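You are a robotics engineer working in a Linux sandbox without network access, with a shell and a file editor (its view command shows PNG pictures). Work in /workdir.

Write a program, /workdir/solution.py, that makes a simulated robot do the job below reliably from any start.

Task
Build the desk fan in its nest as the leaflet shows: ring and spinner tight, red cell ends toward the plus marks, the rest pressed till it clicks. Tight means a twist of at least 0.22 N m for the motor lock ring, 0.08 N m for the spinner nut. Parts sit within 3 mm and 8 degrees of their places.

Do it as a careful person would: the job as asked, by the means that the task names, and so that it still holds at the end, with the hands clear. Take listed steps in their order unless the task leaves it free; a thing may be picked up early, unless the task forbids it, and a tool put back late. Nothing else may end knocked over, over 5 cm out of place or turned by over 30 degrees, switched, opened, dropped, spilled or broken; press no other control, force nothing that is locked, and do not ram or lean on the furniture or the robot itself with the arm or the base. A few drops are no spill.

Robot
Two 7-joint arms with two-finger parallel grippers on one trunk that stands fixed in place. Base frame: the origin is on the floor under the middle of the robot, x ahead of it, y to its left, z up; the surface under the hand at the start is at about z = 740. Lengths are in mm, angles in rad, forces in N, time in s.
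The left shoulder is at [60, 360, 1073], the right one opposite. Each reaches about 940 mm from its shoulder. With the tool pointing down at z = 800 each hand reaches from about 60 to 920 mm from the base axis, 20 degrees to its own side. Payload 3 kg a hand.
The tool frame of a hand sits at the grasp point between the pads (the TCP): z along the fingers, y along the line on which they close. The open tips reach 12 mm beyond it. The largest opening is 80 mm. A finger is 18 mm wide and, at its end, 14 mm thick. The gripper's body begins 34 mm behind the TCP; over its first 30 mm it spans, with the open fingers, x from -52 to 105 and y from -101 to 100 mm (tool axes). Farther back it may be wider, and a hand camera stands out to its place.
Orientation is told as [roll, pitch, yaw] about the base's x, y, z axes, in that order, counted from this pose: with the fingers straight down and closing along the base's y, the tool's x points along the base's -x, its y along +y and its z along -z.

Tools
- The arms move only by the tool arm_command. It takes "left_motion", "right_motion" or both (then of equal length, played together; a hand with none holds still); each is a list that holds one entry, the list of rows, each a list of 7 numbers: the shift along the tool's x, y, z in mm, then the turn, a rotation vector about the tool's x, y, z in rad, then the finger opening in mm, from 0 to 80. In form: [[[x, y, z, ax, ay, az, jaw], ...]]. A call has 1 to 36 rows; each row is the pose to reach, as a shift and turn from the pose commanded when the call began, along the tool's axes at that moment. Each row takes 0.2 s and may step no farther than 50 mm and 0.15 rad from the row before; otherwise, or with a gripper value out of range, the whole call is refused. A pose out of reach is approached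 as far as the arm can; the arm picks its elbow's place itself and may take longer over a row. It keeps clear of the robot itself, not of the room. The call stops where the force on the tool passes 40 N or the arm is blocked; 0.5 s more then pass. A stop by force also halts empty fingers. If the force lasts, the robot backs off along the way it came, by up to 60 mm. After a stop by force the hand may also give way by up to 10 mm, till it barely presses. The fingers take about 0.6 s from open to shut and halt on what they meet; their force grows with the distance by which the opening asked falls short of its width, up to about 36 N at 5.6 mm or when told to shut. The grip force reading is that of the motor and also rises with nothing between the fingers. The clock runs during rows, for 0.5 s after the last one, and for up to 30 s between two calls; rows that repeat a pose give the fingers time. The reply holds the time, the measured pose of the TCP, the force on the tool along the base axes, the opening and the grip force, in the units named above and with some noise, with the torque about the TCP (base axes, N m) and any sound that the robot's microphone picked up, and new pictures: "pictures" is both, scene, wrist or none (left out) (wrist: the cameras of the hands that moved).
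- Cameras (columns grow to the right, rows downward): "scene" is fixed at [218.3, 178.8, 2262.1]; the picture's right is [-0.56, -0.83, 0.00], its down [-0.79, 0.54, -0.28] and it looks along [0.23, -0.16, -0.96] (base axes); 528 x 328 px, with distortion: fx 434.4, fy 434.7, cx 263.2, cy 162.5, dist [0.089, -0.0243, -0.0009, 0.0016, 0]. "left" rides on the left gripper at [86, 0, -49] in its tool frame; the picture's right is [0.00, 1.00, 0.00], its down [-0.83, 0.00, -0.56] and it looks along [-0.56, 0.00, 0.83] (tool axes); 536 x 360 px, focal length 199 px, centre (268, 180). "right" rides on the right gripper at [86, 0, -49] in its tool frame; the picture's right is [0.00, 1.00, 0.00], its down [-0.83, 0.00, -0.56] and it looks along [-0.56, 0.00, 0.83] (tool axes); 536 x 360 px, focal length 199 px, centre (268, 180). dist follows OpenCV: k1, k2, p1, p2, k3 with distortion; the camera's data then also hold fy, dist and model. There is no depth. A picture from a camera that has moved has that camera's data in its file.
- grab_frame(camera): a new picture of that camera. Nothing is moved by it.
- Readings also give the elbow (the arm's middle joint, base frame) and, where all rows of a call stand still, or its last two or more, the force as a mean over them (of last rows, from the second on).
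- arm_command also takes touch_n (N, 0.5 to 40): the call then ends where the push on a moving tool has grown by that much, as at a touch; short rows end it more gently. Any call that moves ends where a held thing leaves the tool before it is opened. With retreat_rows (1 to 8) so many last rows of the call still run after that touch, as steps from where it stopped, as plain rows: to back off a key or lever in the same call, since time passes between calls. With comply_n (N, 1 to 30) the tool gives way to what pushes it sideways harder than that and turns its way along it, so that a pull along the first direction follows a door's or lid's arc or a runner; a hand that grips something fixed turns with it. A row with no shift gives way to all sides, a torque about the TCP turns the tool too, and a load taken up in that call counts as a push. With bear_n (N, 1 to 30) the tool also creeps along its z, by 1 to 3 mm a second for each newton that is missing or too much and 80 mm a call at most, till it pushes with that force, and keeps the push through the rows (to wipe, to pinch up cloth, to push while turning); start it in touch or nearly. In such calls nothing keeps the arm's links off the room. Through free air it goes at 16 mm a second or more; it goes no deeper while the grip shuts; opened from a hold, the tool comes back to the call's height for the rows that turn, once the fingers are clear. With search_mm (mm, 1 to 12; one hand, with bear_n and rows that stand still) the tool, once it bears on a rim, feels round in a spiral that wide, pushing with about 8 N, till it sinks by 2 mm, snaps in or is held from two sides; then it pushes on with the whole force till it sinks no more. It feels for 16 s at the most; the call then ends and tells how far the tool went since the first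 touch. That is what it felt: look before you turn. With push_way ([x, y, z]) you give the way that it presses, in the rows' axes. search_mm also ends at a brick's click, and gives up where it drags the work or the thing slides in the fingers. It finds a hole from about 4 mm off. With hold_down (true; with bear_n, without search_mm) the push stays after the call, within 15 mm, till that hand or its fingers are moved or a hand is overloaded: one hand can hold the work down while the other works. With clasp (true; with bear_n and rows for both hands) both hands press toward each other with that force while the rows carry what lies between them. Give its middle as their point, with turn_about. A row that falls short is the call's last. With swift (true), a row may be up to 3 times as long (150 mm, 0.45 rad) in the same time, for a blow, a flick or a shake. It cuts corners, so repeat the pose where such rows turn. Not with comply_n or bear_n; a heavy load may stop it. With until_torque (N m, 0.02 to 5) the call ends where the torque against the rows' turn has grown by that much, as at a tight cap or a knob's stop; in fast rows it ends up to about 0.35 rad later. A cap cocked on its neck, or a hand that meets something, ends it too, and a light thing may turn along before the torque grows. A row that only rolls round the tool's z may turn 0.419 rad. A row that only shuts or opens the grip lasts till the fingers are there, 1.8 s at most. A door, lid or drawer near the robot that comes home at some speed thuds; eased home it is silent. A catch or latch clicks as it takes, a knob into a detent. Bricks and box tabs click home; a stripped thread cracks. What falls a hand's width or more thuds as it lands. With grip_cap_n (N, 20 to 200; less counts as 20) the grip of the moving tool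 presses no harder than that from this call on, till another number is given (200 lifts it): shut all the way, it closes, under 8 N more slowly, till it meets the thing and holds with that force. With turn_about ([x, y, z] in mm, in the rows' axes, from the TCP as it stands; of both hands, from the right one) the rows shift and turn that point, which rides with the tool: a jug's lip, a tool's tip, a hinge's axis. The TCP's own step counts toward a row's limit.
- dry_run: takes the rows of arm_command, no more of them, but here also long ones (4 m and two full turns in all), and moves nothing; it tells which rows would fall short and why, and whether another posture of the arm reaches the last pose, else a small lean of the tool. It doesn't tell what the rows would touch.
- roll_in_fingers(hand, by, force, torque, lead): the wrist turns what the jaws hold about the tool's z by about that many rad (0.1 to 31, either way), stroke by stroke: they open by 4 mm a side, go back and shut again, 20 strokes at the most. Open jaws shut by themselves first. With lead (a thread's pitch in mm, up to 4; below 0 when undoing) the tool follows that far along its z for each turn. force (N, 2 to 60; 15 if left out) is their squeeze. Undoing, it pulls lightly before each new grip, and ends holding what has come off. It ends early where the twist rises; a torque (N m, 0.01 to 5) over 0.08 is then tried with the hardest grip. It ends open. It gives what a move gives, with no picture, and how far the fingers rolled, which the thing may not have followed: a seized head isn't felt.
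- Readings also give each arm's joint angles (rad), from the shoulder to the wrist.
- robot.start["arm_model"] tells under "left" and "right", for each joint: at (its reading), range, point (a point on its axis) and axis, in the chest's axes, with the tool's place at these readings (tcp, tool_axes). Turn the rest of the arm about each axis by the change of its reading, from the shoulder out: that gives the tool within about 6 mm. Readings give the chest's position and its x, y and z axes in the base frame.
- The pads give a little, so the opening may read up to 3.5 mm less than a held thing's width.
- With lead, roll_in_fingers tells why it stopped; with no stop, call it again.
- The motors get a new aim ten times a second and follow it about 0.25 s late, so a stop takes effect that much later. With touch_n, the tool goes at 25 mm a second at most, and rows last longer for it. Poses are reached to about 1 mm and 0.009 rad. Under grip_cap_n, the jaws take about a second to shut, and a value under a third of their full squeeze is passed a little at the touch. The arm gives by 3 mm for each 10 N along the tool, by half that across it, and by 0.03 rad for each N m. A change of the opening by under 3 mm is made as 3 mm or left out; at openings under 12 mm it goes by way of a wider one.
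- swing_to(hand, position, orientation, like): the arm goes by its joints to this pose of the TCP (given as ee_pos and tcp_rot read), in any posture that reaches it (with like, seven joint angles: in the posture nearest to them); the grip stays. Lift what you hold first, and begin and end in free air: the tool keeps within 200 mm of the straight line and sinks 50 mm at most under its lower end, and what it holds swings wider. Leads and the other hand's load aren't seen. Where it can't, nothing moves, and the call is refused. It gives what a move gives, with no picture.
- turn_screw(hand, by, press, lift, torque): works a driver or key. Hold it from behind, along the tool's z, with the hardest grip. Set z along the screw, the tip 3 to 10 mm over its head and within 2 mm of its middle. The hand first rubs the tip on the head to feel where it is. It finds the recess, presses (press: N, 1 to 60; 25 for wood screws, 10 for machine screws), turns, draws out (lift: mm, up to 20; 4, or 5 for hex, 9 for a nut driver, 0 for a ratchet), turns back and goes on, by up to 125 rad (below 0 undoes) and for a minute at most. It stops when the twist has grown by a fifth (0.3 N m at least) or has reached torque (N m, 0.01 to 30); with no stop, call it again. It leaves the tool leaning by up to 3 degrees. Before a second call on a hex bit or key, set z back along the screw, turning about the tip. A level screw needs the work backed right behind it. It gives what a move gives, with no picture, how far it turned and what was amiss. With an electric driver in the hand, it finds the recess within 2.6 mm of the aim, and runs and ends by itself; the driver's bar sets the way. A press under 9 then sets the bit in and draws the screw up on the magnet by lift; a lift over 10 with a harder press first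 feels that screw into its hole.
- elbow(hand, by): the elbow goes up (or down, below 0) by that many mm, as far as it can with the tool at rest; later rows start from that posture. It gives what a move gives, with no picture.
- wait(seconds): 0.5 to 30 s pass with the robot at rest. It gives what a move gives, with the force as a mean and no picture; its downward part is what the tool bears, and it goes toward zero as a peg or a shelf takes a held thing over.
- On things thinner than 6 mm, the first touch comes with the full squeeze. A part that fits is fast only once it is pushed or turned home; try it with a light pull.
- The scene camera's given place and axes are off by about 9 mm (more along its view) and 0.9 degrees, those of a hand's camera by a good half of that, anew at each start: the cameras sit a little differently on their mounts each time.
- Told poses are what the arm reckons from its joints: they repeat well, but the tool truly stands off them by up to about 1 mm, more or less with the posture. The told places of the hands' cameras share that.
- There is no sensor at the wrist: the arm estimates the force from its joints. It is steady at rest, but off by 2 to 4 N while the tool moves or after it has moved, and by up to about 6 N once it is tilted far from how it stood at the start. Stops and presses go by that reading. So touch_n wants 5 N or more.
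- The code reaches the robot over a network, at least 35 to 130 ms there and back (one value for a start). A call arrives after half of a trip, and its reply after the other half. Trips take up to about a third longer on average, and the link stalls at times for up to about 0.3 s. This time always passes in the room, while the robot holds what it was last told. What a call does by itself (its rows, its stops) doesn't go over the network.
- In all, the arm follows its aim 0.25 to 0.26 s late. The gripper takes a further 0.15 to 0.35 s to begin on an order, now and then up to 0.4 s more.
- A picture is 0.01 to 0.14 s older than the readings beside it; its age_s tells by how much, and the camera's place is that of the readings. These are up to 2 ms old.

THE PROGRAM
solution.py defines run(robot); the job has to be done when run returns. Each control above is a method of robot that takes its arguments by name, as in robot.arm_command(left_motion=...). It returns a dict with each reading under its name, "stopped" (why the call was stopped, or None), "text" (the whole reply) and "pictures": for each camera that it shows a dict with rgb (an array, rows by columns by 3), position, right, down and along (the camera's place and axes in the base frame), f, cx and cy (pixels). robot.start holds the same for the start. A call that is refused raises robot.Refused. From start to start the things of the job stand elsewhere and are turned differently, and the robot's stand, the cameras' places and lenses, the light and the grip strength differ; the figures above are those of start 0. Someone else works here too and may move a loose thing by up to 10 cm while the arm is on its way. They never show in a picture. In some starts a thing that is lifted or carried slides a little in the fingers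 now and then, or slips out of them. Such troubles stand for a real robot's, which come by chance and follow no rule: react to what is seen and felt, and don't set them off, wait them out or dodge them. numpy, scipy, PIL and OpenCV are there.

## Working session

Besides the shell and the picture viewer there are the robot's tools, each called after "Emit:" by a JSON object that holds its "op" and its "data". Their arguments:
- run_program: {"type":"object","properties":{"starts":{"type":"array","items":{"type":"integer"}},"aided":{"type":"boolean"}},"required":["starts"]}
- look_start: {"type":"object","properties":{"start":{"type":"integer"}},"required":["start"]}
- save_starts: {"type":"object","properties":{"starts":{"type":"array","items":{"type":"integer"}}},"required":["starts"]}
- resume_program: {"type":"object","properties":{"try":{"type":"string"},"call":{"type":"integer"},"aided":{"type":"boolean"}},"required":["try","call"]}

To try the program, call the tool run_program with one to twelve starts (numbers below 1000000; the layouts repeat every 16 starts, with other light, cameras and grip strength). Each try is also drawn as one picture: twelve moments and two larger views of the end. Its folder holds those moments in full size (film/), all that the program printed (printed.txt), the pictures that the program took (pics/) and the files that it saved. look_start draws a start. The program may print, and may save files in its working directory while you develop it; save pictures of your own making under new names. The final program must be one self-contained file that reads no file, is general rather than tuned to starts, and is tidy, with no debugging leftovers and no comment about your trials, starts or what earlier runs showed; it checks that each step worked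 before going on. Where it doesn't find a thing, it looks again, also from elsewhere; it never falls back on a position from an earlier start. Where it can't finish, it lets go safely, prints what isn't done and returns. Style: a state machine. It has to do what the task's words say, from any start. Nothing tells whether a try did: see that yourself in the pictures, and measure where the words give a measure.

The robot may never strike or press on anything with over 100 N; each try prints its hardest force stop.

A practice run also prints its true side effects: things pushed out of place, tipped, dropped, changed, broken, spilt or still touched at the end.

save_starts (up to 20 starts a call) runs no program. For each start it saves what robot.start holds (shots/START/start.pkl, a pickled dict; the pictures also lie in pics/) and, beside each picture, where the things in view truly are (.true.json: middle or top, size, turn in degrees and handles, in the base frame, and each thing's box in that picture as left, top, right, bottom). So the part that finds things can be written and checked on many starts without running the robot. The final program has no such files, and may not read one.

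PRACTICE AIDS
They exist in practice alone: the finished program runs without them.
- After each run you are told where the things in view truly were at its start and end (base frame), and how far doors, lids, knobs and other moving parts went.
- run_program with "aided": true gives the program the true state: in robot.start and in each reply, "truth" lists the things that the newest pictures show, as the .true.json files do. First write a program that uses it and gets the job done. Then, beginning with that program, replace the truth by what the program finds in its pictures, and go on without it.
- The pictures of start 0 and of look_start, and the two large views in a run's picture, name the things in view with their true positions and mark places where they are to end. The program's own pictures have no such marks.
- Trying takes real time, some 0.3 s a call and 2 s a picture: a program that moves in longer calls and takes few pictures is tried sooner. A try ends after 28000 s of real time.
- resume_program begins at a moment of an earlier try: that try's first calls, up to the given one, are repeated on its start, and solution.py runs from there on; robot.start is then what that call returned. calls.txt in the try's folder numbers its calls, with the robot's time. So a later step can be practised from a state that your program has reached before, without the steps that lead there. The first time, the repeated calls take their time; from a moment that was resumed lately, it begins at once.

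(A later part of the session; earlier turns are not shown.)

```bash
cd /workdir && ls && ls src dev tmp runs && wc -l src/*.py dev/*.py && cat src/p1_head.py src/p2_arm.py
```

```text
dev
pics
runs
shots
solution.py
src
start0
tmp
dev:
base0.py
build_aided.sh
mech.py
mont.py
stub.py
trace.py
vis0.py
vl.py

runs:
002_start1
003_start9
004_start9
005_start9
006_start9
007_start9
008_start9
009_start25
009_start9
010_start41
010_start57
010_start9
011_start2
011_start8

src:
p1_head.py
p2_arm.py
p3_map.py
p4_plan.py
p5_job.py

tmp:
a.png
b.png
cal.py
cal9L.npy
lay.py
left.png
m_left.png
m_right.png
m_scene.png
o.py
o2.py
o3.py
o4.py
plantest.py
right.png
scene.png
  168 src/p1_head.py
  170 src/p2_arm.py
   20 src/p3_map.py
  240 src/p4_plan.py
  301 src/p5_job.py
   52 dev/base0.py
   39 dev/mech.py
   10 dev/mont.py
   68 dev/stub.py
   35 dev/trace.py
   31 dev/vis0.py
   18 dev/vl.py
 1152 total
"""Builds the desk fan in its nest, step by step as the leaflet shows.

Lengths are in mm, angles in rad.  Heights named `tall`, `tip`, `seat` and the like count from
the table top; poses are in the robot's base frame.
"""
from dataclasses import dataclass, replace
from enum import Enum, auto

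import cv2
import numpy as np
from scipy import ndimage
from scipy.optimize import least_squares
from scipy.spatial.transform import Rotation

PI = np.pi
UP = np.array([0.0, 0.0, 1.0])
TABLE = 740.0


class Setback(Exception):
    """A step did not go as meant; the job looks afresh and tries again."""


def spin(angle):
    """Rotation about the vertical."""
    c, s = np.cos(angle), np.sin(angle)
    return np.array([[c, -s, 0.0], [s, c, 0.0], [0.0, 0.0, 1.0]])


def heading(angle):
    return np.array([np.cos(angle), np.sin(angle), 0.0])


def wrap(angle, period=2 * PI):
    return (angle + period / 2) % period - period / 2


def at_height(point, z):
    return np.array([point[0], point[1], z], float)


def apart(a, b):
    """Distance on the table."""
    return float(np.hypot(a[0] - b[0], a[1] - b[1]))


@dataclass(frozen=True)
class Pose:
    """Place and axes of a thing; a part's origin is the middle of its underside."""
    pos: np.ndarray
    rot: np.ndarray

    @property
    def yaw(self):
        return float(np.arctan2(self.rot[1, 0], self.rot[0, 0]))

    def point(self, local):
        return np.asarray(local, float) @ self.rot.T + self.pos

    def local(self, point):
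        return (np.asarray(point, float) - self.pos) @ self.rot

    def then(self, other):
        return Pose(self.point(other.pos), self.rot @ other.rot)

    def inverse(self):
        return Pose(-self.pos @ self.rot, self.rot.T)

    def raised(self, by):
        return Pose(self.pos + by * UP, self.rot)

    def turned(self, rotation, about):
        """The pose after a turn, given as a rotation vector, about a point."""
        rot = Rotation.from_rotvec(rotation).as_matrix()
        return Pose(about + rot @ (self.pos - about), rot @ self.rot)


# ---------------------------------------------------------------------------------------------
# The kit
# ---------------------------------------------------------------------------------------------

@dataclass(frozen=True)
class Grip:
    """A way to take an upright part."""
    width: float            # between the pads
    tip: float              # height of the fingertips over the part's underside
    flats: float = None     # tool yaw, from the part's own, that closes on its sides; None is any
    along: tuple = (0.0,)   # how far from its middle the TCP may be, across the closing line
    fits: bool = True       # whether the part can be fitted from this grip, or only moved
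    cost: float = 0.0


@dataclass(frozen=True)
class Kind:
    """How a kind of part is shaped, held and fitted."""
    name: str
    half: tuple             # half length and half width of its footprint
    tall: float
    symmetry: float         # it fits again after this turn; 0 if it is round
    meet: float             # height of its underside where it meets the rim of its place
    seat: float             # ... and where it is home
    force: float            # the push with which the holding hand sets it in, N
    grips: tuple
    let_go: float = 12.0    # the jaws open by so much to leave it in its place
    thread: tuple = None    # pitch, tightening torque in N m, squeeze in N


def round_grips(width, tip):
    """The usual grip on a round part, and those for one that stands close to something."""
    return (Grip(width, tip), Grip(width, tip, along=(-4.0, 4.0), cost=1.0),
            Grip(width, tip + 4.5, along=(0.0, -4.0, 4.0), fits=False, cost=1.5))


MOTOR = Kind("fan motor", (14, 17), 58, PI, 23, 9, 12,
             (Grip(28, 17, PI / 2), Grip(34, 17, 0.0, fits=False), Grip(6, 40, fits=False, cost=1.0)))
RING = Kind("motor lock ring", (26.5, 26.5), 20, 0, 23, 16, 6,
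            (Grip(52.5, 6), Grip(52.5, 12, along=(0.0, -4.0, 4.0), fits=False, cost=1.0)), thread=(2, 0.3, 30))
PROPELLER = Kind("fan propeller", (61, 61), 21, 0, 67, 37.5, 15, (Grip(32, 15.5),))
NUT = Kind("spinner nut", (13, 13), 14, 0, 65, 59, 5,
           (Grip(26, 4), Grip(26, 8, along=(0.0, -4.0, 4.0), fits=False, cost=1.0)), thread=(1, 0.12, 20))
GUARD = Kind("front guard", (74, 74), 46, PI / 2, 59, 46, 15, (Grip(42, 32),))
CAP = Kind("retaining cap", (8, 8), 13, 0, 59, 50.5, 12, round_grips(16, 3), let_go=10)
CENTRE_CAP = Kind("centre cap", (15, 15), 9.5, 0, 92, 87.3, 14, round_grips(30, 2.5)[:2])
CELL = Kind("battery cell", (32.5, 9), 18, 2 * PI, 24, 11, 6,
            (Grip(18, 6, 0.0), Grip(18, 6, 0.0, (0.0, -12.0, 12.0, -22.0, 22.0), False),
             Grip(65, 5, PI / 2, fits=False, cost=1.0)), let_go=7)
BOARD = Kind("speed board", (21, 16), 32, PI, 22, 15, 12, (Grip(6, 13), Grip(6, 21, fits=False, cost=1.0)), let_go=8)
COVER = Kind("foot cover", (100, 24), 20, PI, 29, 16, 8,
             (Grip(48, 13, 0.0, (-68.0, 68.0)), Grip(48, 10, 0.0, (0.0, -30.0, 30.0, -62.0, 62.0), False)), let_go=7)
KNOB = Kind("speed knob", (12, 12), 15, 0, 47, 37, 14, round_grips(24, 4))


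@dataclass(frozen=True)
class Step:
    """One part and its place in the body's frame: origin under the hub, foot toward -x."""
    kind: Kind
    place: tuple
    turn: float = 0.0
    press: tuple = None     # where, beside its middle, shut fingers press it home, and how hard
    lean: float = 0.0       # the hand turns it so far about its own length, to keep off the guard


FOOT = -124.0
PIN = 61.5
CORNERS = ((PIN, PIN), (PIN, -PIN), (-PIN, PIN), (-PIN, -PIN))
STEPS = (
    Step(MOTOR, (0, 0), PI / 2),
    Step(RING, (0, 0)),
    Step(PROPELLER, (0, 0)),
    Step(NUT, (0, 0)),
    Step(GUARD, (0, 0)),
    *(Step(CAP, corner, press=(0, 14)) for corner in CORNERS),
    Step(CENTRE_CAP, (0, 0), press=(0, 18)),
    Step(CELL, (FOOT, -59), -PI / 2, (0, 22), 0.14),
    Step(CELL, (FOOT, 59), -PI / 2, (0, 22), 0.14),
    Step(BOARD, (FOOT, 0), PI / 2, (0, 30)),
    Step(COVER, (FOOT, 0), PI / 2, (22, 30)),
    Step(KNOB, (FOOT, 0), 0.0, (0, 25)),
)
KINDS = tuple(dict.fromkeys(step.kind for step in STEPS))


@dataclass(eq=False)
class Part:
    kind: Kind
    pose: Pose


# ---------------------------------------------------------------------------------------------
# The arms
# ---------------------------------------------------------------------------------------------

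TOOL_DOWN = np.diag([-1.0, 1.0, -1.0])
TIP = 12.0                  # the fingertips reach so far beyond the TCP
TRAVEL = TABLE + 150        # an empty hand passes over everything on the table at this height


def tool_at(pos, yaw, pitch=0.0):
    """A tool pose; a positive pitch raises the camera's side of the hand."""
    c, s = np.cos(pitch), np.sin(pitch)
    return Pose(np.asarray(pos, float), spin(yaw) @ np.array([[c, 0, s], [0, 1, 0], [-s, 0, c]]) @ TOOL_DOWN)


def tool_yaw(tool):
    return float(np.arctan2(-tool.rot[0, 1], tool.rot[1, 1]))


def tool_pitch(tool):
    return float(np.arctan2(tool.rot[2, 0], -tool.rot[2, 2]))


class Link:
    """The robot and its latest reply."""

    def __init__(self, robot):
        self.robot = robot
        self.reply = robot.start
        self.clicks = 0

    def call(self, control, **arguments):
        try:
            self.reply = getattr(self.robot, control)(**arguments)
        except self.robot.Refused as refusal:
            raise Setback(f"{control} was refused: {refusal}") from None
        heard = str(self.reply.get("heard", ""))
        self.clicks += "snap" in heard or "click" in heard
        return self.reply["stopped"] or ""


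class Arm:
    def __init__(self, link, side):
        self.link, self.side = link, side
        self.sign = 1 if side == "left" else -1
        self.shoulder = np.add(link.reply["chest position"], link.reply["arm_model"][side]["point"][0])
        self.aim = self.pose    # the pose that was last commanded, as far as it is known
        self.jaw = 80.0
        self.parked = False

    def reading(self, name):
        return np.array(self.link.reply[f"{self.side}_{name}"], float)

    @property
    def pose(self):
        return Pose(self.pos, Rotation.from_euler("xyz", self.reading("tcp_rot")).as_matrix() @ TOOL_DOWN)

    @property
    def pos(self):
        return self.reading("ee_pos")

    @property
    def opening(self):
        return float(self.reading("grip_width"))

    def azimuth(self, pos):
        return np.arctan2(pos[1] - self.shoulder[1], pos[0] - self.shoulder[0])

    def wrist_turn(self, tool):
        """How far the last joint stands from the middle of its range."""
        return wrap(tool_yaw(tool) - self.azimuth(tool.pos) + self.sign * PI / 4)

    def strain(self, tool):
        """0 for an easy pose, more toward the arm's limits, infinite beyond them."""
        axis = tool.rot[:, 2]
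        to_shoulder = self.shoulder - (tool.pos - 207 * axis)
        along = to_shoulder @ axis
        stretch = np.hypot(along, np.linalg.norm(to_shoulder - along * axis) - 88)
        turn = abs(self.wrist_turn(tool))
        if not 250 < stretch < 708 or turn > 2.6:
            return np.inf
        return max(0, stretch - 680) / 15 + max(0, 290 - stretch) / 20 + 2 * max(0, turn - 2.0)

    def path(self, goal, stride):
        """Poses from the aim to the goal, eased in and out, turning the way that the wrist allows."""
        start = self.aim
        turn = self.wrist_turn(goal) - self.wrist_turn(start) + self.azimuth(goal.pos) - self.azimuth(start.pos)
        lean = Rotation.from_matrix(start.rot.T @ spin(-turn) @ goal.rot).as_rotvec()
        need = max(np.linalg.norm(goal.pos - start.pos) / stride, (abs(turn) + np.linalg.norm(lean)) / 0.14)
        count = max(1, int(np.ceil(need)))
        pace = np.ones(count) if count < 3 else np.r_[0.35, 0.7, np.ones(count - 2), 0.7, 0.35]
        return [Pose(start.pos + (goal.pos - start.pos) * share,
                     spin(turn * share) @ start.rot @ Rotation.from_rotvec(lean * share).as_matrix())
                for share in np.cumsum(pace) / pace.sum()]

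    def call(self, control, **arguments):
        self.parked = False
        stopped = self.link.call(control, **arguments)
        if stopped or control != "arm_command":
            self.aim = self.pose
        if "left the tool" in stopped:
            raise Setback("the part slipped out of the fingers")
        return stopped

    def play(self, poses, look=False, **options):
        steps = [self.aim.inverse().then(pose) for pose in poses]
        rows = [[*map(float, np.r_[step.pos, Rotation.from_matrix(step.rot).as_rotvec()]), float(self.jaw)]
                for step in steps]
        if look:
            options["pictures"] = "wrist"
        stopped = self.call("arm_command", **{f"{self.side}_motion": [rows]}, **options)
        if not stopped:
            # Friction leaves the arm a little off its aim, so a small gap is only partly believed.
            aim, pose = poses[-1], self.pose
            gap, twist = pose.pos - aim.pos, Rotation.from_matrix(aim.rot.T @ pose.rot).as_rotvec()
            trust = 1.0 if np.linalg.norm(gap) > 2 or np.linalg.norm(twist) > 0.02 else self.TRUST
            self.aim = Pose(aim.pos + trust * gap, aim.rot @ Rotation.from_rotvec(trust * twist).as_matrix())
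        return stopped

    TRUST = 0.3

    def move(self, goal, jaw=None, stride=45.0, look=False, touch=None):
        """Moves in a straight line; with `touch`, tells whether it ended at one."""
        if jaw is not None:
            self.jaw = min(jaw, 80.0)
        options = {"touch_n": touch} if touch else {}
        for _ in range(6):
            poses = self.path(goal, stride)
            count = min(len(poses), 20 if abs(self.wrist_turn(goal) - self.wrist_turn(self.aim)) > 1.6 else 35)
            last = count == len(poses)
            stopped = self.play(poses[:count] + poses[-1:] * (look and last), look and last, **options)
            if stopped and not touch:
                raise Setback(f"the {self.side} hand was stopped: {stopped}")
            if stopped or last:
                return bool(stopped)
        raise Setback(f"the {self.side} hand does not get where it should")

    def lift(self, by, stride=25.0):
        self.move(self.aim.raised(by), stride=stride)

    def rise(self, z, stride=45.0):
        if self.aim.pos[2] < z - 1:
            self.lift(z - self.aim.pos[2], stride)

    def travel(self, goal, jaw=None, look=False):
        """Takes the empty hand to a pose by way of free air."""
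        if apart(goal.pos, self.pos) > 90 or np.trace(self.aim.rot.T @ goal.rot) < 2.9:
            self.rise(TRAVEL)
            if goal.pos[2] < TRAVEL - 5:
                self.move(goal.raised(TRAVEL - goal.pos[2]), jaw)
        self.move(goal, jaw, look=look)

    def grip(self, jaw, look=False):
        self.jaw = min(jaw, 80.0)
        self.play([self.aim] * 3, look)

    def bear(self, force, rows=6, **options):
        """Pushes straight down with this force."""
        way = [float(v) for v in -UP @ self.aim.rot]
        stopped = self.play([self.aim] * rows, bear_n=force, push_way=way, **options)
        self.aim = self.aim.raised(self.pos[2] - self.aim.pos[2])
        return stopped

    def park(self):
        if not self.parked:
            self.rise(TRAVEL + 40)
            self.move(tool_at([400, 560 * self.sign, TABLE + 310], 0.0), jaw=80)
            self.parked = True
```

```bash
cd /workdir && cat src/p3_map.py src/p4_plan.py
```

```text
# ---------------------------------------------------------------------------------------------
# The map's grid
# ---------------------------------------------------------------------------------------------

CELL_SIZE = 2.5
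MAP_CORNER = np.array([150.0, -800.0])
MAP_SHAPE = (400, 680)
WALL = 300.0                # the height given to large things that are no part of the kit


def cells(points):
    index = np.rint((np.asarray(points)[..., :2] - MAP_CORNER) / CELL_SIZE).astype(int)
    return np.clip(index, 0, np.array(MAP_SHAPE) - 1)


def cell_point(index, z=TABLE):
    flat = np.asarray(index) * CELL_SIZE + MAP_CORNER
    return np.concatenate([flat, np.full(flat.shape[:-1] + (1,), z)], axis=-1)


# ---------------------------------------------------------------------------------------------
# Room for the hand
# ---------------------------------------------------------------------------------------------

def patch(xs, ys, z):
    return np.array([(x, y, z) for x in xs for y in ys], float)


HAND_BODY = np.vstack([
    patch(np.linspace(-19, 19, 5), np.linspace(-100, 100, 21), -35),
    patch((-26, 26), np.linspace(-101, 101, 21), -42),
    patch((-33, 33), np.linspace(-101, 101, 21), -58),
    patch((-52, -43), np.linspace(-24, 24, 5), -55),
    patch(np.linspace(30, 110, 9), np.linspace(-25, 25, 6), -34),
    [(55 * np.cos(a), 55 * np.sin(a), z) for a in np.arange(0, 6.2, 0.3) for z in (-110, -200)]])
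FINGER = np.vstack([patch((-9, -3, 3, 9), (0, 7, 14), TIP), patch((-9, 0, 9), (15,), -4),
                    patch((-10, 0, 10), (20,), -14), patch((-11, 0, 11), (26,), -25)])


def finger_points(jaw):
    finger = FINGER + [0, jaw / 2, 0]
    return np.vstack([finger, finger * [1, -1, 1]])


def post(radius, tall, x=0.0, y=0.0):
    return (x, y, 0, 0, radius, tall)


def slab(x0, x1, half_width, tall, y=0.0):
    return ((x0 + x1) / 2, y, (x1 - x0) / 2, half_width, 0, tall)


DOME = ((74.5, 8), (72, 14), (69, 18), (64, 22), (56, 26), (47, 30), (35, 33), (21.5, 40), (4, 46))


def bulk(kind):
    """A part as upright blocks: x, y, half length, half width, rounding, height."""
    if kind is GUARD:
        return [*(post(*ring) for ring in DOME), *(post(10, 4, x, y) for x, y in CORNERS)]
    if kind is MOTOR:
        return [slab(-14, 14, 17, 25), post(5, 58)]
    if kind is BOARD:
        return [slab(-21, 21, 16, 12), post(3, 32)]
    if kind.half[0] == kind.half[1]:
        return [post(kind.half[0], kind.tall)]
    return [slab(-kind.half[0], kind.half[0], kind.half[1], kind.tall)]


def fan_bulk(done):
    """The nest and the fan, as far as the steps `done` have built it."""
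    kinds = [step.kind for step in done]
    blocks = [slab(-165, 70, 115, 6), slab(FOOT - 24, FOOT + 24, 100, 16), slab(FOOT - 12, FOOT + 12, 12, 26, -88),
              slab(FOOT - 12, FOOT + 12, 12, 26, 88), slab(FOOT + 25, 0, 19, 40), post(74.5, 46),
              *(slab(-158, -90, 10, 15, y) for y in (-72, 72)), slab(FOOT - 10, FOOT + 10, 110, 15),
              *(post(10, 46, x, y) for x, y in CORNERS), *(post(3.5, 59, x, y) for x, y in CORNERS)]
    for step in done:
        if step.kind is GUARD:
            blocks += [(*block[:5], block[5] + GUARD.seat) for block in bulk(GUARD)]
        elif step.kind is CELL:
            blocks.append(slab(FOOT - 9, FOOT + 9, 32.5, CELL.seat + CELL.tall, step.place[1]))
        elif step.kind is COVER:
            blocks.append(slab(FOOT - 24, FOOT + 24, 100, COVER.seat + COVER.tall))
        else:
            radius = 3 if step.kind in (MOTOR, BOARD) else step.kind.half[0]
            blocks.append(post(radius, step.kind.seat + step.kind.tall, *step.place))
    return blocks


class Terrain:
    """What stands on the table."""

    def __init__(self, clutter, fan, done, parts):
        self.clutter = clutter
        rows = []
        for pose, blocks in [(fan, fan_bulk(done))] + [(part.pose, bulk(part.kind)) for part in parts]:
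            for x, y, *shape in blocks:
                rows.append([*pose.point([x, y, 0])[:2], np.cos(pose.yaw), np.sin(pose.yaw), *shape])
        self.blocks = np.array(rows)
        self.tops = np.r_[self.blocks[:, 7], [tall for tall, _ in clutter]]

    def gaps(self, points):
        """The level distance from each point to each thing."""
        x, y, cos, sin, length, width, rounding, _ = self.blocks.T
        dx, dy = points[:, :1] - x, points[:, 1:2] - y
        beyond = np.hypot(np.maximum(abs(dx * cos + dy * sin) - length, 0), np.maximum(abs(dy * cos - dx * sin) - width, 0))
        index = tuple(cells(points).T)
        return np.column_stack([np.maximum(beyond - rounding, 0), *(gap[index] for _, gap in self.clutter)])

    def clearance(self, points):
        over = np.maximum(points[:, 2:] - TABLE - self.tops, 0)
        return float(np.hypot(self.gaps(points), over).min())

    def crowding(self, tool, jaw=None):
        """0 for a hand with room round it, more for a tight spot, infinite if it would touch."""
        points = tool.point(HAND_BODY)
        body = min(self.clearance(points), points[:, 2].min() - TABLE)
        fingers = np.inf if jaw is None else self.clearance(tool.point(finger_points(jaw)))
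        if body < 2 or fingers < 1.5:
            return np.inf
        return 5 * max(0, 1 - body / 14) ** 2 + 4 * max(0, 1 - fingers / 7) ** 2

    def highest(self, start, end, radius):
        """The top of whatever lies within `radius` of a line, walls aside."""
        near = self.gaps(np.linspace(start, end, 60)).min(axis=0) < radius
        return float(self.tops[near & (self.tops < WALL)].max(initial=0))


# ---------------------------------------------------------------------------------------------
# Choosing grips
# ---------------------------------------------------------------------------------------------

@dataclass
class Plan:
    """How a hand takes a part, and where it puts it: in its place, or down for another grip."""
    arm: Arm
    part: Part
    grip: Grip
    tool: Pose
    jaw: float
    cost: float
    goal: Pose = None
    final: bool = True

    def moved_to(self, pose):
        """The tool's pose with the part at this one."""
        return pose.then(self.part.pose.inverse().then(self.tool))


PITCHES = (0.0, -0.13, 0.13, -0.24, 0.26, 0.45, 0.65)
TURNS = wrap(np.arange(24) * PI / 12)


def effort(arm, tool):
    """The strain of coming down to a pose."""
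    return arm.strain(tool) + arm.strain(tool.raised(50))


def picks(arms, part, terrain, fitting):
    """The ways in which an upright part can be taken, easiest first."""
    found = []
    for grip in part.kind.grips:
        if fitting and not grip.fits:
            continue
        yaws = part.pose.yaw + (TURNS if grip.flats is None else grip.flats + np.array([0, PI]))
        for pitch in PITCHES if not fitting else PITCHES[:5] if part.kind is CAP else PITCHES[:1]:
            lift = grip.tip + TIP * np.cos(pitch) + 9 * abs(np.sin(pitch))
            for yaw, along in ((yaw, along) for yaw in yaws for along in grip.along):
                tool = tool_at(part.pose.pos + lift * UP + along * heading(yaw), yaw, pitch)
                efforts = [effort(arm, tool) for arm in arms]
                if min(efforts) == np.inf:
                    continue
                jaw = min(80.0, grip.width + 16)
                crowding = terrain.crowding(tool, jaw)
                if crowding > 0:
                    crowding, jaw = min((crowding, jaw), (terrain.crowding(tool, grip.width + 8) + 0.5, grip.width + 8))
                cost = crowding + grip.cost + 8 * abs(pitch) + abs(along) / 60
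                found += [Plan(arm, part, grip, tool, jaw, cost + extra)
                          for arm, extra in zip(arms, efforts) if cost + extra < np.inf]
    return sorted(found, key=lambda plan: plan.cost)


def place_of(step, fan, turn=0.0):
    return fan.then(Pose(np.array([*step.place, step.kind.seat]), spin(step.turn + turn)))


def stance_cost(plan, step, tool, terrain):
    """How well a tool pose suits a step."""
    cost = effort(plan.arm, tool) + (1.0 if step.kind.thread else 0.2) * abs(plan.arm.wrist_turn(tool))
    if cost == np.inf:
        return cost
    if step.place == (0, 0):
        return cost + terrain.crowding(tool)
    return cost + 0.5 * terrain.crowding(tool.raised(6 if step.lean else 0), plan.grip.width + step.kind.let_go)


def fitting_plan(arms, part, step, fans, terrain):
    """The easiest way to take the part straight to its place, or None."""
    kind, best, stances = part.kind, None, {}
    turns = np.arange(0, 2 * PI - 0.01, kind.symmetry) if kind.symmetry else TURNS
    for pick in picks(arms, part, terrain, fitting=True):
        if best and pick.cost > best.cost:
            break
        arm, fan = pick.arm, fans[pick.arm]
        for turn in turns:
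            goal = place_of(step, fan, turn)
            goal = goal.turned(-step.lean * fan.rot[:, 1], goal.pos + kind.tall / 2 * UP)
            end = pick.moved_to(goal)
            key = (arm, *np.round(end.rot[:, 0], 2), *np.round(end.pos / 3))
            if key not in stances:
                stances[key] = stance_cost(pick, step, end, terrain)
            cost = pick.cost + stances[key] + 0.15 * abs(arm.wrist_turn(end) - arm.wrist_turn(pick.tool))
            if cost < (best.cost if best else np.inf):
                best = replace(pick, goal=goal, cost=cost)
    return best


def free_spots(arms, part, terrain, table):
    """Places on the table with room for the part and the hand, best first."""
    spots = cell_point(np.argwhere(table[::8, ::8]) * 8)
    room = terrain.gaps(spots).min(axis=1) - np.hypot(*part.kind.half)
    ranked = []
    for spot, spare in zip(spots[room > 15], room[room > 15]):
        strain = min(arm.strain(tool_at(spot + 20 * UP, arm.azimuth(spot))) for arm in arms)
        if strain < np.inf:
            ranked.append((strain + apart(spot, part.pose.pos) / 400 + max(0, 90 - spare) / 30, spot))
    return sorted(ranked, key=lambda entry: entry[0])


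def relay_plan(arms, part, step, fans, terrain, table):
    """A way to move the part to a free spot from where it can be taken to its place, or None."""
    kind = part.kind
    options = picks(arms, part, terrain, fitting=False)
    options = [pick for arm in arms for pick in [pick for pick in options if pick.arm is arm][:6]]
    places = {arm: place_of(step, fans[arm]).pos + 25 * UP for arm in arms}
    fitters = [arm for arm in arms if arm.strain(tool_at(places[arm], arm.azimuth(places[arm]))) < 2] or arms
    best, tried = None, 0
    for spot_cost, spot in free_spots(fitters, part, terrain, table):
        if not options or tried == 30 or best and (tried >= 4 or spot_cost > best.cost):
            break
        ways = []
        for pick, turn in ((pick, turn) for pick in options for turn in TURNS[::2]):
            goal = Pose(spot, spin(part.pose.yaw + turn))
            end = pick.moved_to(goal)
            cost = pick.cost + spot_cost + effort(pick.arm, end) + 0.15 * abs(turn)
            if cost < np.inf:
                cost += terrain.crowding(end, min(80.0, pick.grip.width + 16))
                ways.append(replace(pick, goal=goal, cost=cost, final=False))
        onward = {}
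        for way in sorted(ways, key=lambda way: way.cost):
            if way.cost >= (best.cost if best else np.inf):
                break
            key = round(way.goal.yaw, 2) if kind.symmetry else 0
            if key not in onward:
                onward[key] = fitting_plan(fitters, Part(kind, way.goal), step, fans, terrain)
                if onward[key] and way.cost + onward[key].cost < (best.cost if best else np.inf):
                    best = replace(way, cost=way.cost + onward[key].cost)
        tried += bool(onward)
    return best
```

```bash
cd /workdir && cat src/p5_job.py dev/stub.py dev/trace.py dev/build_aided.sh
```

```text
# ---------------------------------------------------------------------------------------------
# The job
# ---------------------------------------------------------------------------------------------

class State(Enum):
    SURVEY = auto()
    CALIBRATE = auto()
    CHOOSE = auto()
    APPROACH = auto()
    PICK = auto()
    CARRY = auto()
    SET_DOWN = auto()
    INSERT = auto()
    SCREW = auto()
    PRESS = auto()
    CHECK = auto()
    RECOVER = auto()
    FINISH = auto()


class Job:
    MOST_SETBACKS = 6       # in one step

    def __init__(self, robot):
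        self.link = Link(robot)
        self.arms = [Arm(self.link, side) for side in ("left", "right")]
        self.sight = Sight(self.link, self.arms)
        self.done = []
        self.parts = []
        self.fans = {}
        self.fresh = set()
        self.plan = None
        self.hold = None
        self.setbacks = 0

    @property
    def step(self):
        return STEPS[len(self.done)]

    def run(self):
        state = State.SURVEY
        while state is not State.FINISH:
            try:
                state = getattr(self, state.name.lower())()
            except Setback as setback:
                print(f"{self.step.kind.name}: {setback}")
                self.setbacks += 1
                state = State.RECOVER if self.setbacks <= self.MOST_SETBACKS else State.FINISH
        self.finish()

    def use(self, arm):
        for other in self.arms:
            if other is not arm:
                other.park()
        return arm

    def look(self, arm, target, yaw, pitch=0.0, ahead=60.0, height=60.0):
        """A picture with the TCP `height` over the target and up to `ahead` beyond it."""
        terrain = self.terrain()
        for beyond in np.arange(ahead, -100, -10):
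            tool = tool_at(target + beyond * heading(yaw) + height * UP, yaw, pitch)
            if arm.strain(tool) + terrain.crowding(tool, 80) < 4:
                arm.travel(tool, 80, look=True)
                return [self.sight.view(arm)]
        return []

    def terrain(self, without=None):
        return Terrain(self.sight.clutter, self.sight.fan, self.done, [p for p in self.parts if p is not without])

    def survey(self):
        views = []
        for arm in self.arms:
            arm.park()
        for arm in self.arms:
            for x, y in ((450, 430), (680, 430), (680, 90), (450, 90)):
                arm.move(tool_at([x, y * arm.sign, TABLE + 290], 0.0, 0.3), look=True)
                views.append(self.sight.view(arm))
            arm.park()
        self.parts = self.sight.survey(views, self.done)
        return State.CHOOSE if self.fans else State.CALIBRATE

    def calibrate(self):
        fan = self.sight.fan
        foot = fan.point([FOOT, 0, 0])
        for arm in reversed(self.arms):
            self.use(arm)
            side = -arm.sign
            views = []
            for yaw, pitch, ahead, height in ((0, 0, 60, 130), (0, 0, 10, 95), (-1.3 * side, 0, 50, 115),
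                                              (1.4 * side, 0, 50, 115), (2.7 * side, 0, 50, 125),
                                              (0.7 * side, 0.55, 60, 100)):
                views += self.look(arm, foot, fan.yaw + yaw, pitch, ahead, height)
            views += self.look(arm, fan.pos, fan.yaw, 0.45, 30, 120)
            self.fans[arm] = self.sight.calibrate(arm, views)
            self.fresh.add(arm)
        return State.CHOOSE

    def measure_fan(self, arm):
        fan = self.fans[arm]
        views = self.look(arm, fan.point([FOOT, 0, 0]), fan.yaw, 0.0, 50, 125)
        self.fans[arm] = self.sight.measure_fan(arm, views, fan)
        self.fresh.add(arm)

    def choose(self):
        step = self.step
        place = self.sight.fan.point([*step.place, 0])
        parts = [part for part in self.parts if part.kind is step.kind]
        if not parts:
            raise Setback("it is nowhere to be seen")
        part = min(parts, key=lambda part: apart(part.pose.pos, place))
        terrain = self.terrain(without=part)
        self.plan = fitting_plan(self.arms, part, step, self.fans, terrain)
        if self.plan is None or self.plan.cost > 7:
            relay = relay_plan(self.arms, part, step, self.fans, terrain, self.sight.table)
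            if relay and (self.plan is None or relay.cost + 4 < self.plan.cost):
                self.plan = relay
        if self.plan is None:
            raise Setback("no hand can take it")
        arm = self.use(self.plan.arm)
        if self.plan.final and arm not in self.fresh:
            self.measure_fan(arm)
            return State.CHOOSE
        return State.APPROACH

    def approach(self):
        plan = self.plan
        arm, part = plan.arm, plan.part
        was = part.pose
        height = max(part.kind.tall + 32, self.terrain().highest(was.pos, was.pos, 60) + 25)
        views = self.look(arm, was.pos, tool_yaw(plan.tool), tool_pitch(plan.tool), 60, height + 10)
        for over in (False, True):
            if over:
                arm.travel(plan.tool.raised(TABLE + height - plan.tool.pos[2]), 80, look=True)
                views.append(self.sight.view(arm))
            found = self.sight.refine(part, views) if views else was
            if found is None:
                raise Setback("it is no longer where it was seen")
            plan.tool = plan.moved_to(found)
            part.pose = found
            if apart(found.pos, was.pos) > 10 or abs(wrap(found.yaw - was.yaw)) > 0.2:
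                return State.CHOOSE
        return State.PICK if self.terrain(without=part).crowding(plan.tool, plan.jaw) < np.inf else State.CHOOSE

    def pick(self):
        plan = self.plan
        arm, part, grip = plan.arm, plan.part, plan.grip
        arm.move(plan.tool.raised(part.kind.tall - grip.tip + 6), plan.jaw, stride=20)
        for above in (5, 0):
            if arm.move(plan.tool.raised(above), stride=5, touch=12):
                raise Setback("the fingers met something on their way down")
        arm.grip(0, look=True)
        if abs(arm.opening + 1 - grip.width) > 2.5:
            raise Setback(f"the fingers shut to {arm.opening:.0f} mm, not on the part")
        # The pads have drawn the part to their middle, and squared it if it has flat sides.
        tool = arm.pose
        along = heading(tool_yaw(tool))
        pos = at_height(tool.pos + along * (along @ (part.pose.pos - tool.pos)), part.pose.pos[2])
        turn = 0 if grip.flats is None else tool_yaw(tool) - tool_yaw(plan.tool)
        self.hold = tool.inverse().then(Pose(pos, spin(turn) @ part.pose.rot))
        self.held_view = self.sight.view(arm)
        return State.CARRY

    def lower(self, height, **how):
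        """Brings the held part this far over its goal."""
        return self.plan.arm.move(self.plan.goal.raised(height).then(self.hold.inverse()), **how)

    def height(self):
        """How far the held part is over its goal."""
        return self.plan.arm.pose.point(self.hold.pos)[2] - self.plan.goal.pos[2]

    def carry(self):
        plan = self.plan
        arm, part, kind = plan.arm, plan.part, plan.part.kind
        start = arm.pose.point(self.hold.pos)
        terrain = self.terrain(without=part)
        hand = arm.pose.point(HAND_BODY)[:, 2].min() - start[2]
        clear = max(terrain.highest(start, plan.goal.pos, np.hypot(*kind.half) + 25) + 12,
                    terrain.highest(start, plan.goal.pos, 125) + 18 - hand, 15)
        arm.lift(TABLE + clear - start[2], stride=20)
        self.lower(TABLE + clear - plan.goal.pos[2], stride=35)
        return State.INSERT if plan.final else State.SET_DOWN

    def let_go(self, wider):
        arm = self.plan.arm
        arm.grip(self.plan.grip.width + wider)
        self.hold = None
        arm.lift(30, stride=12)

    def set_down(self):
        self.lower(6, stride=15)
        self.lower(-2, stride=2, touch=6)
        self.let_go(16)
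        self.plan.part.pose = self.plan.goal
        return State.CHOOSE

    def insert(self):
        plan = self.plan
        arm, kind = plan.arm, plan.part.kind
        rim = kind.meet - kind.seat
        self.lower(rim + 14, stride=15)
        self.lower(rim + 7, stride=5, look=True)
        self.sight.view(arm)
        self.link.clicks = 0
        self.lower(rim + 2.5, stride=5)
        if kind.thread:
            arm.bear(kind.force, rows=10)
            return State.SCREW
        self.lower(7 if kind is CELL else 0, stride=2.5, touch=7)
        arm.bear(min(kind.force, 8))
        if self.height() > max(rim - 3, 3) and kind is not CELL:
            arm.bear(8, search_mm=4)
        if kind.force > 8:
            arm.bear(kind.force, rows=8)
        if self.height() > (8 if kind is CELL else 3):
            raise Setback(f"it stands {self.height():.0f} mm too high")
        self.let_go(kind.let_go)
        return State.PRESS if self.step.press and not self.link.clicks else State.CHECK

    def screw(self):
        plan = self.plan
        arm, kind = plan.arm, plan.part.kind
        lead, torque, squeeze = kind.thread
        centre = plan.goal.then(self.hold.inverse())
        self.hold = None
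        stops = 0
        for _ in range(10):
            stopped = arm.call("roll_in_fingers", hand=arm.side, by=3 * PI, force=squeeze, torque=torque, lead=lead)
            arm.jaw = plan.grip.width + 13
            if "twist" in stopped:
                stops += 1
            elif stopped:
                raise Setback(stopped)
            if stops == 2:
                break
            arm.move(centre.raised(arm.pos[2] - centre.pos[2]))
        else:
            raise Setback("it does not get tight")
        arm.lift(30, stride=12)
        self.fresh.clear()
        return State.CHECK

    def press(self):
        plan, step = self.plan, self.step
        arm, kind = plan.arm, step.kind
        beside, force = step.press
        fan = self.fans[arm]
        top = fan.point([step.place[0], step.place[1] + beside, kind.seat + kind.tall + TIP])
        tool = tool_at(top, fan.yaw) if step.place[0] == FOOT else Pose(top, arm.aim.rot)
        arm.travel(tool.raised(22), jaw=0)
        arm.move(tool.raised(9), stride=7)
        arm.bear(8, rows=10)
        arm.bear(force, rows=8)
        high = arm.pos[2] - top[2]
        arm.lift(30, stride=12)
        if abs(high) > 2.5:
            raise Setback(f"pressed, it stands {high:.1f} mm off its height")
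        return State.CHECK

    def check(self):
        plan, step = self.plan, self.step
        arm = plan.arm
        top = max(step.kind.seat + step.kind.tall, 70 if GUARD not in [s.kind for s in self.done] else 90)
        yaw = self.fans[arm].yaw if step.place[0] == FOOT else tool_yaw(arm.aim)
        views = self.look(arm, at_height(plan.goal.pos, TABLE), yaw, tool_pitch(plan.tool), 30, top + 35)
        self.parts.remove(plan.part)
        if not self.sight.seated(step, place_of(step, self.fans[arm]), views):
            raise Setback("it is not in its place")
        self.done.append(step)
        self.setbacks = 0
        self.plan = None
        if step.kind is CENTRE_CAP:
            self.fresh.clear()
        return State.FINISH if len(self.done) == len(STEPS) else State.CHOOSE

    def recover(self):
        arm = self.plan.arm if self.plan else None
        if arm and not arm.parked:
            if self.hold is not None and arm.opening > 3:
                return State.FINISH
            self.hold = None
            arm.grip(max(arm.opening + 10, 30))
            arm.rise(TRAVEL)
            arm.move(arm.aim, jaw=80, look=True)
            self.sight.view(arm)
        self.plan = None
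        return State.SURVEY

    def finish(self):
        for arm in self.arms:
            try:
                if arm.opening < 79:
                    arm.grip(min(80, arm.opening + 8))
                arm.park()
            except Setback as setback:
                print(setback)
        missing = [step.kind.name for step in STEPS[len(self.done):]]
        print("Not done: " + ", ".join(missing) if missing else "The fan is built.")


def run(robot):
    Job(robot).run()
import pickle, os
def true_pose(t):
    z=t['foot_top_z'][0]
    R=spin(np.radians(t['yaw']))
    return Pose(np.array([t['centre'][0],t['centre'][1],TABLE if abs(z-TABLE)<1.5 else z])-(R@[3.5,0.3,0] if 'propeller' in t['name'] else 0),R)
class Sight:
    def __init__(s,link,arms):
        s.link=link; s.fan=None; s.n=0; s.tag=''
        s.clutter=[]; s.table=np.ones(MAP_SHAPE,bool)
    def view(s,arm):
        r=s.link.reply
        rec={k:v for k,v in r.items() if k not in('pictures','text')}; pic=dict(r['pictures'][arm.side]); rgb=pic.pop('rgb')
        rec.update(pic=pic,hand=arm.side,tag=JOB.tag(),png=cv2.imencode('.png',rgb)[1],hold=None if JOB.hold is None else (JOB.hold.pos,JOB.hold.rot),ndone=len(JOB.done))
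        with open('views.pkl','ab') as f: pickle.dump(rec,f)
        rec['rgb']=rgb
        return rec
    def things(s,views):
        T={}
        for v in views:
            for t in v['truth']: T[(t['name'],tuple(t['centre']))]=t
        return list(T.values())
    def body(s,views):
        for t in s.things(views):
            if t['name']=='desk fan body':
                R=spin(np.radians(t['yaw']+90)); return Pose(at_height(t['centre'],TABLE)+R@[37,0,0],R)
    def survey(s,views,done):
        s.fan=s.body(views) or s.fan; parts=[]
        for t in s.things(views):
            for k in KINDS:
                if k.name==t['name']:
                    p=true_pose(t); l=s.fan.local(p.pos)
                    if t['tilt']>8 and k is not CELL: print('  TIPPED',t['name'],t['centre'],t['tilt'],np.round(l)); continue
                    if p.pos[2]>TABLE+2:
                        if k is JOB.step.kind: print('  RAISED',t['name'],t['centre'],t['tilt'],np.round(l))
                        continue
                    parts.append(Part(k,p if k.symmetry else Pose(p.pos,spin(0))))
        P=cell_point(np.moveaxis(np.indices(MAP_SHAPE),0,-1)); free=np.zeros(MAP_SHAPE,bool)
        for v in views:
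            pic=v['pic']; R=np.array([pic['right'],pic['down'],pic['along']]).T; q=(P-pic['position'])@R
            z=np.maximum(q[...,2],1); u=(268+199.3*q[...,0]/z).astype(np.float32); w=(180+199.3*q[...,1]/z).astype(np.float32)
            im=cv2.GaussianBlur(v['rgb'],(0,0),0.8).astype(np.float32)
            m=((im[...,1]>1.35*im[...,0])&(im[...,1]>1.08*im[...,2])).astype(np.uint8)
            free|=cv2.remap(m,u,w,cv2.INTER_NEAREST)>0
        lab,n=ndimage.label(ndimage.binary_opening(free,iterations=2)); free=lab==np.argmax(np.bincount(lab.ravel())[1:])+1
        hull=np.zeros(MAP_SHAPE,np.uint8); cv2.fillConvexPoly(hull,cv2.convexHull(np.argwhere(free)[:,::-1].astype(np.int32)),1)
        s.table=ndimage.binary_erosion(hull>0,iterations=16)
        known=(Terrain([],s.fan,done,parts).gaps(P[::2,::2].reshape(-1,3)).min(axis=1)<14).reshape(200,340).repeat(2,0).repeat(2,1)
        lab,n=ndimage.label(ndimage.binary_opening(ndimage.binary_erosion(hull>0,iterations=3)&~free&~known,iterations=4))
        area=np.bincount(lab.ravel())*CELL_SIZE**2
        h=np.where(area>12000,WALL,14.0); h[0]=0; h=h[lab]
        s.clutter=[(t,ndimage.distance_transform_edt(h!=t)*CELL_SIZE) for t in (14.0,WALL) if (h==t).any()]
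        cv2.imwrite('map.png',np.dstack([known*255,s.table*80,np.minimum(h*8,255)]).astype(np.uint8))
        pickle.dump((s.fan.pos,[(p.kind.name,p.pose.pos,p.pose.yaw) for p in parts],h,s.table),open(f'survey{s.n}.pkl','wb')); s.n+=1
        return parts
    def calibrate(s,arm,views): return s.body(views) or s.fan
    def measure_fan(s,arm,views,fan): return s.body(views) or fan
    def refine(s,part,views):
        c=[t for t in views[-1]['truth'] if t['name']==part.kind.name and apart(t['centre'],part.pose.pos)<110 and t['foot_top_z'][0]<742]
        if not c: return None
        p=true_pose(min(c,key=lambda t:apart(t['centre'],part.pose.pos)))
        return p if part.kind.symmetry else Pose(p.pos,spin(0))
    def seated(s,step,goal,views):
        c=[t for t in s.things(views) if t['name']==step.kind.name]
        if not c: print('  check: not in view'); return True
        t=min(c,key=lambda t:apart(t['centre'],goal.pos))
        d=true_pose(t).pos-goal.pos
        JOB.note(f"  check {step.kind.name} d={np.round(d,1)} tilt={t['tilt']} yaw={t['yaw']} t={s.link.reply['clock']}")
        return np.abs(d).max()<3.5
import sys, time, traceback
_call=Link.call
def call(self,control,**a):
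    t0=self.reply['clock']
    try: return _call(self,control,**a)
    finally:
        r=self.reply; h=a.get('hand') or ('left' if 'left_motion' in a else 'right')
        o={k:v for k,v in a.items() if not k.endswith('_motion') and k not in('hand','push_way')}
        n=len(a[h+'_motion'][0]) if h+'_motion' in a else 0
        extra=[l for l in r['text'].split('\n') if not l.startswith(('left_','right_','chest','clock','stops so','truth')) and 'joints allow' not in l and 'picture' not in l]
        JOB.ncall+=1
        with open('trace.txt','a') as f:
            print(f"{JOB.ncall} {JOB.tag()} {h[0]} t={r['clock']} n={n} {o or ''} p={r[h+'_ee_pos']} r={r[h+'_tcp_rot']} F={r[h+'_ft_force']} Tz={r[h+'_torque'][2]} w={r[h+'_grip_width']} q3={r[h+'_joint angles'][2]}"
                  +(f" H={JOB.height():.1f}" if JOB.hold is not None and JOB.plan else ''),' | '.join(extra)[:300],file=f)
Link.call=call
class DevJob(Job):
    ncall=0; state='start'
    def tag(s): return f"{s.state}:{s.step.kind.name.replace(' ','_') if len(s.done)<len(STEPS) else 'end'}"
    def note(s,*a):
        with open('trace.txt','a') as f: print('#',*a,file=f)
def _wrapstate(name):
    f=getattr(Job,name)
    def g(s):
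        s.state=name; t=time.process_time(); r=f(s)
        if name=='choose' and r is State.APPROACH:
            p=s.plan; s.note('plan',p.arm.side,'final' if p.final else 'RELAY',np.round(p.tool.pos),p.grip.width,p.jaw,f'yaw {tool_yaw(p.tool):.2f} pitch {tool_pitch(p.tool):.2f} ->',np.round(p.goal.pos),f'yaw {tool_yaw(p.moved_to(p.goal)):.2f} cost {p.cost:.1f} cpu {time.process_time()-t:.1f}')
        return r
    setattr(DevJob,name,g)
for st in State: _wrapstate(st.name.lower())
def run(robot):
    global JOB
    JOB=DevJob(robot)
    try: JOB.run()
    except Exception: print(traceback.format_exc()[-900:])
    print('clock',JOB.link.reply['clock'],'calls',JOB.ncall)
cd /workdir; cat src/p1_head.py src/p2_arm.py src/p3_map.py src/p4_plan.py dev/stub.py src/p5_job.py dev/trace.py $1 > solution.py; python3 -m pyflakes solution.py 2>/dev/null | head; python3 -c "import solution"
```

```bash
cd /workdir && sh dev/build_aided.sh
```

```text
(no output)
```

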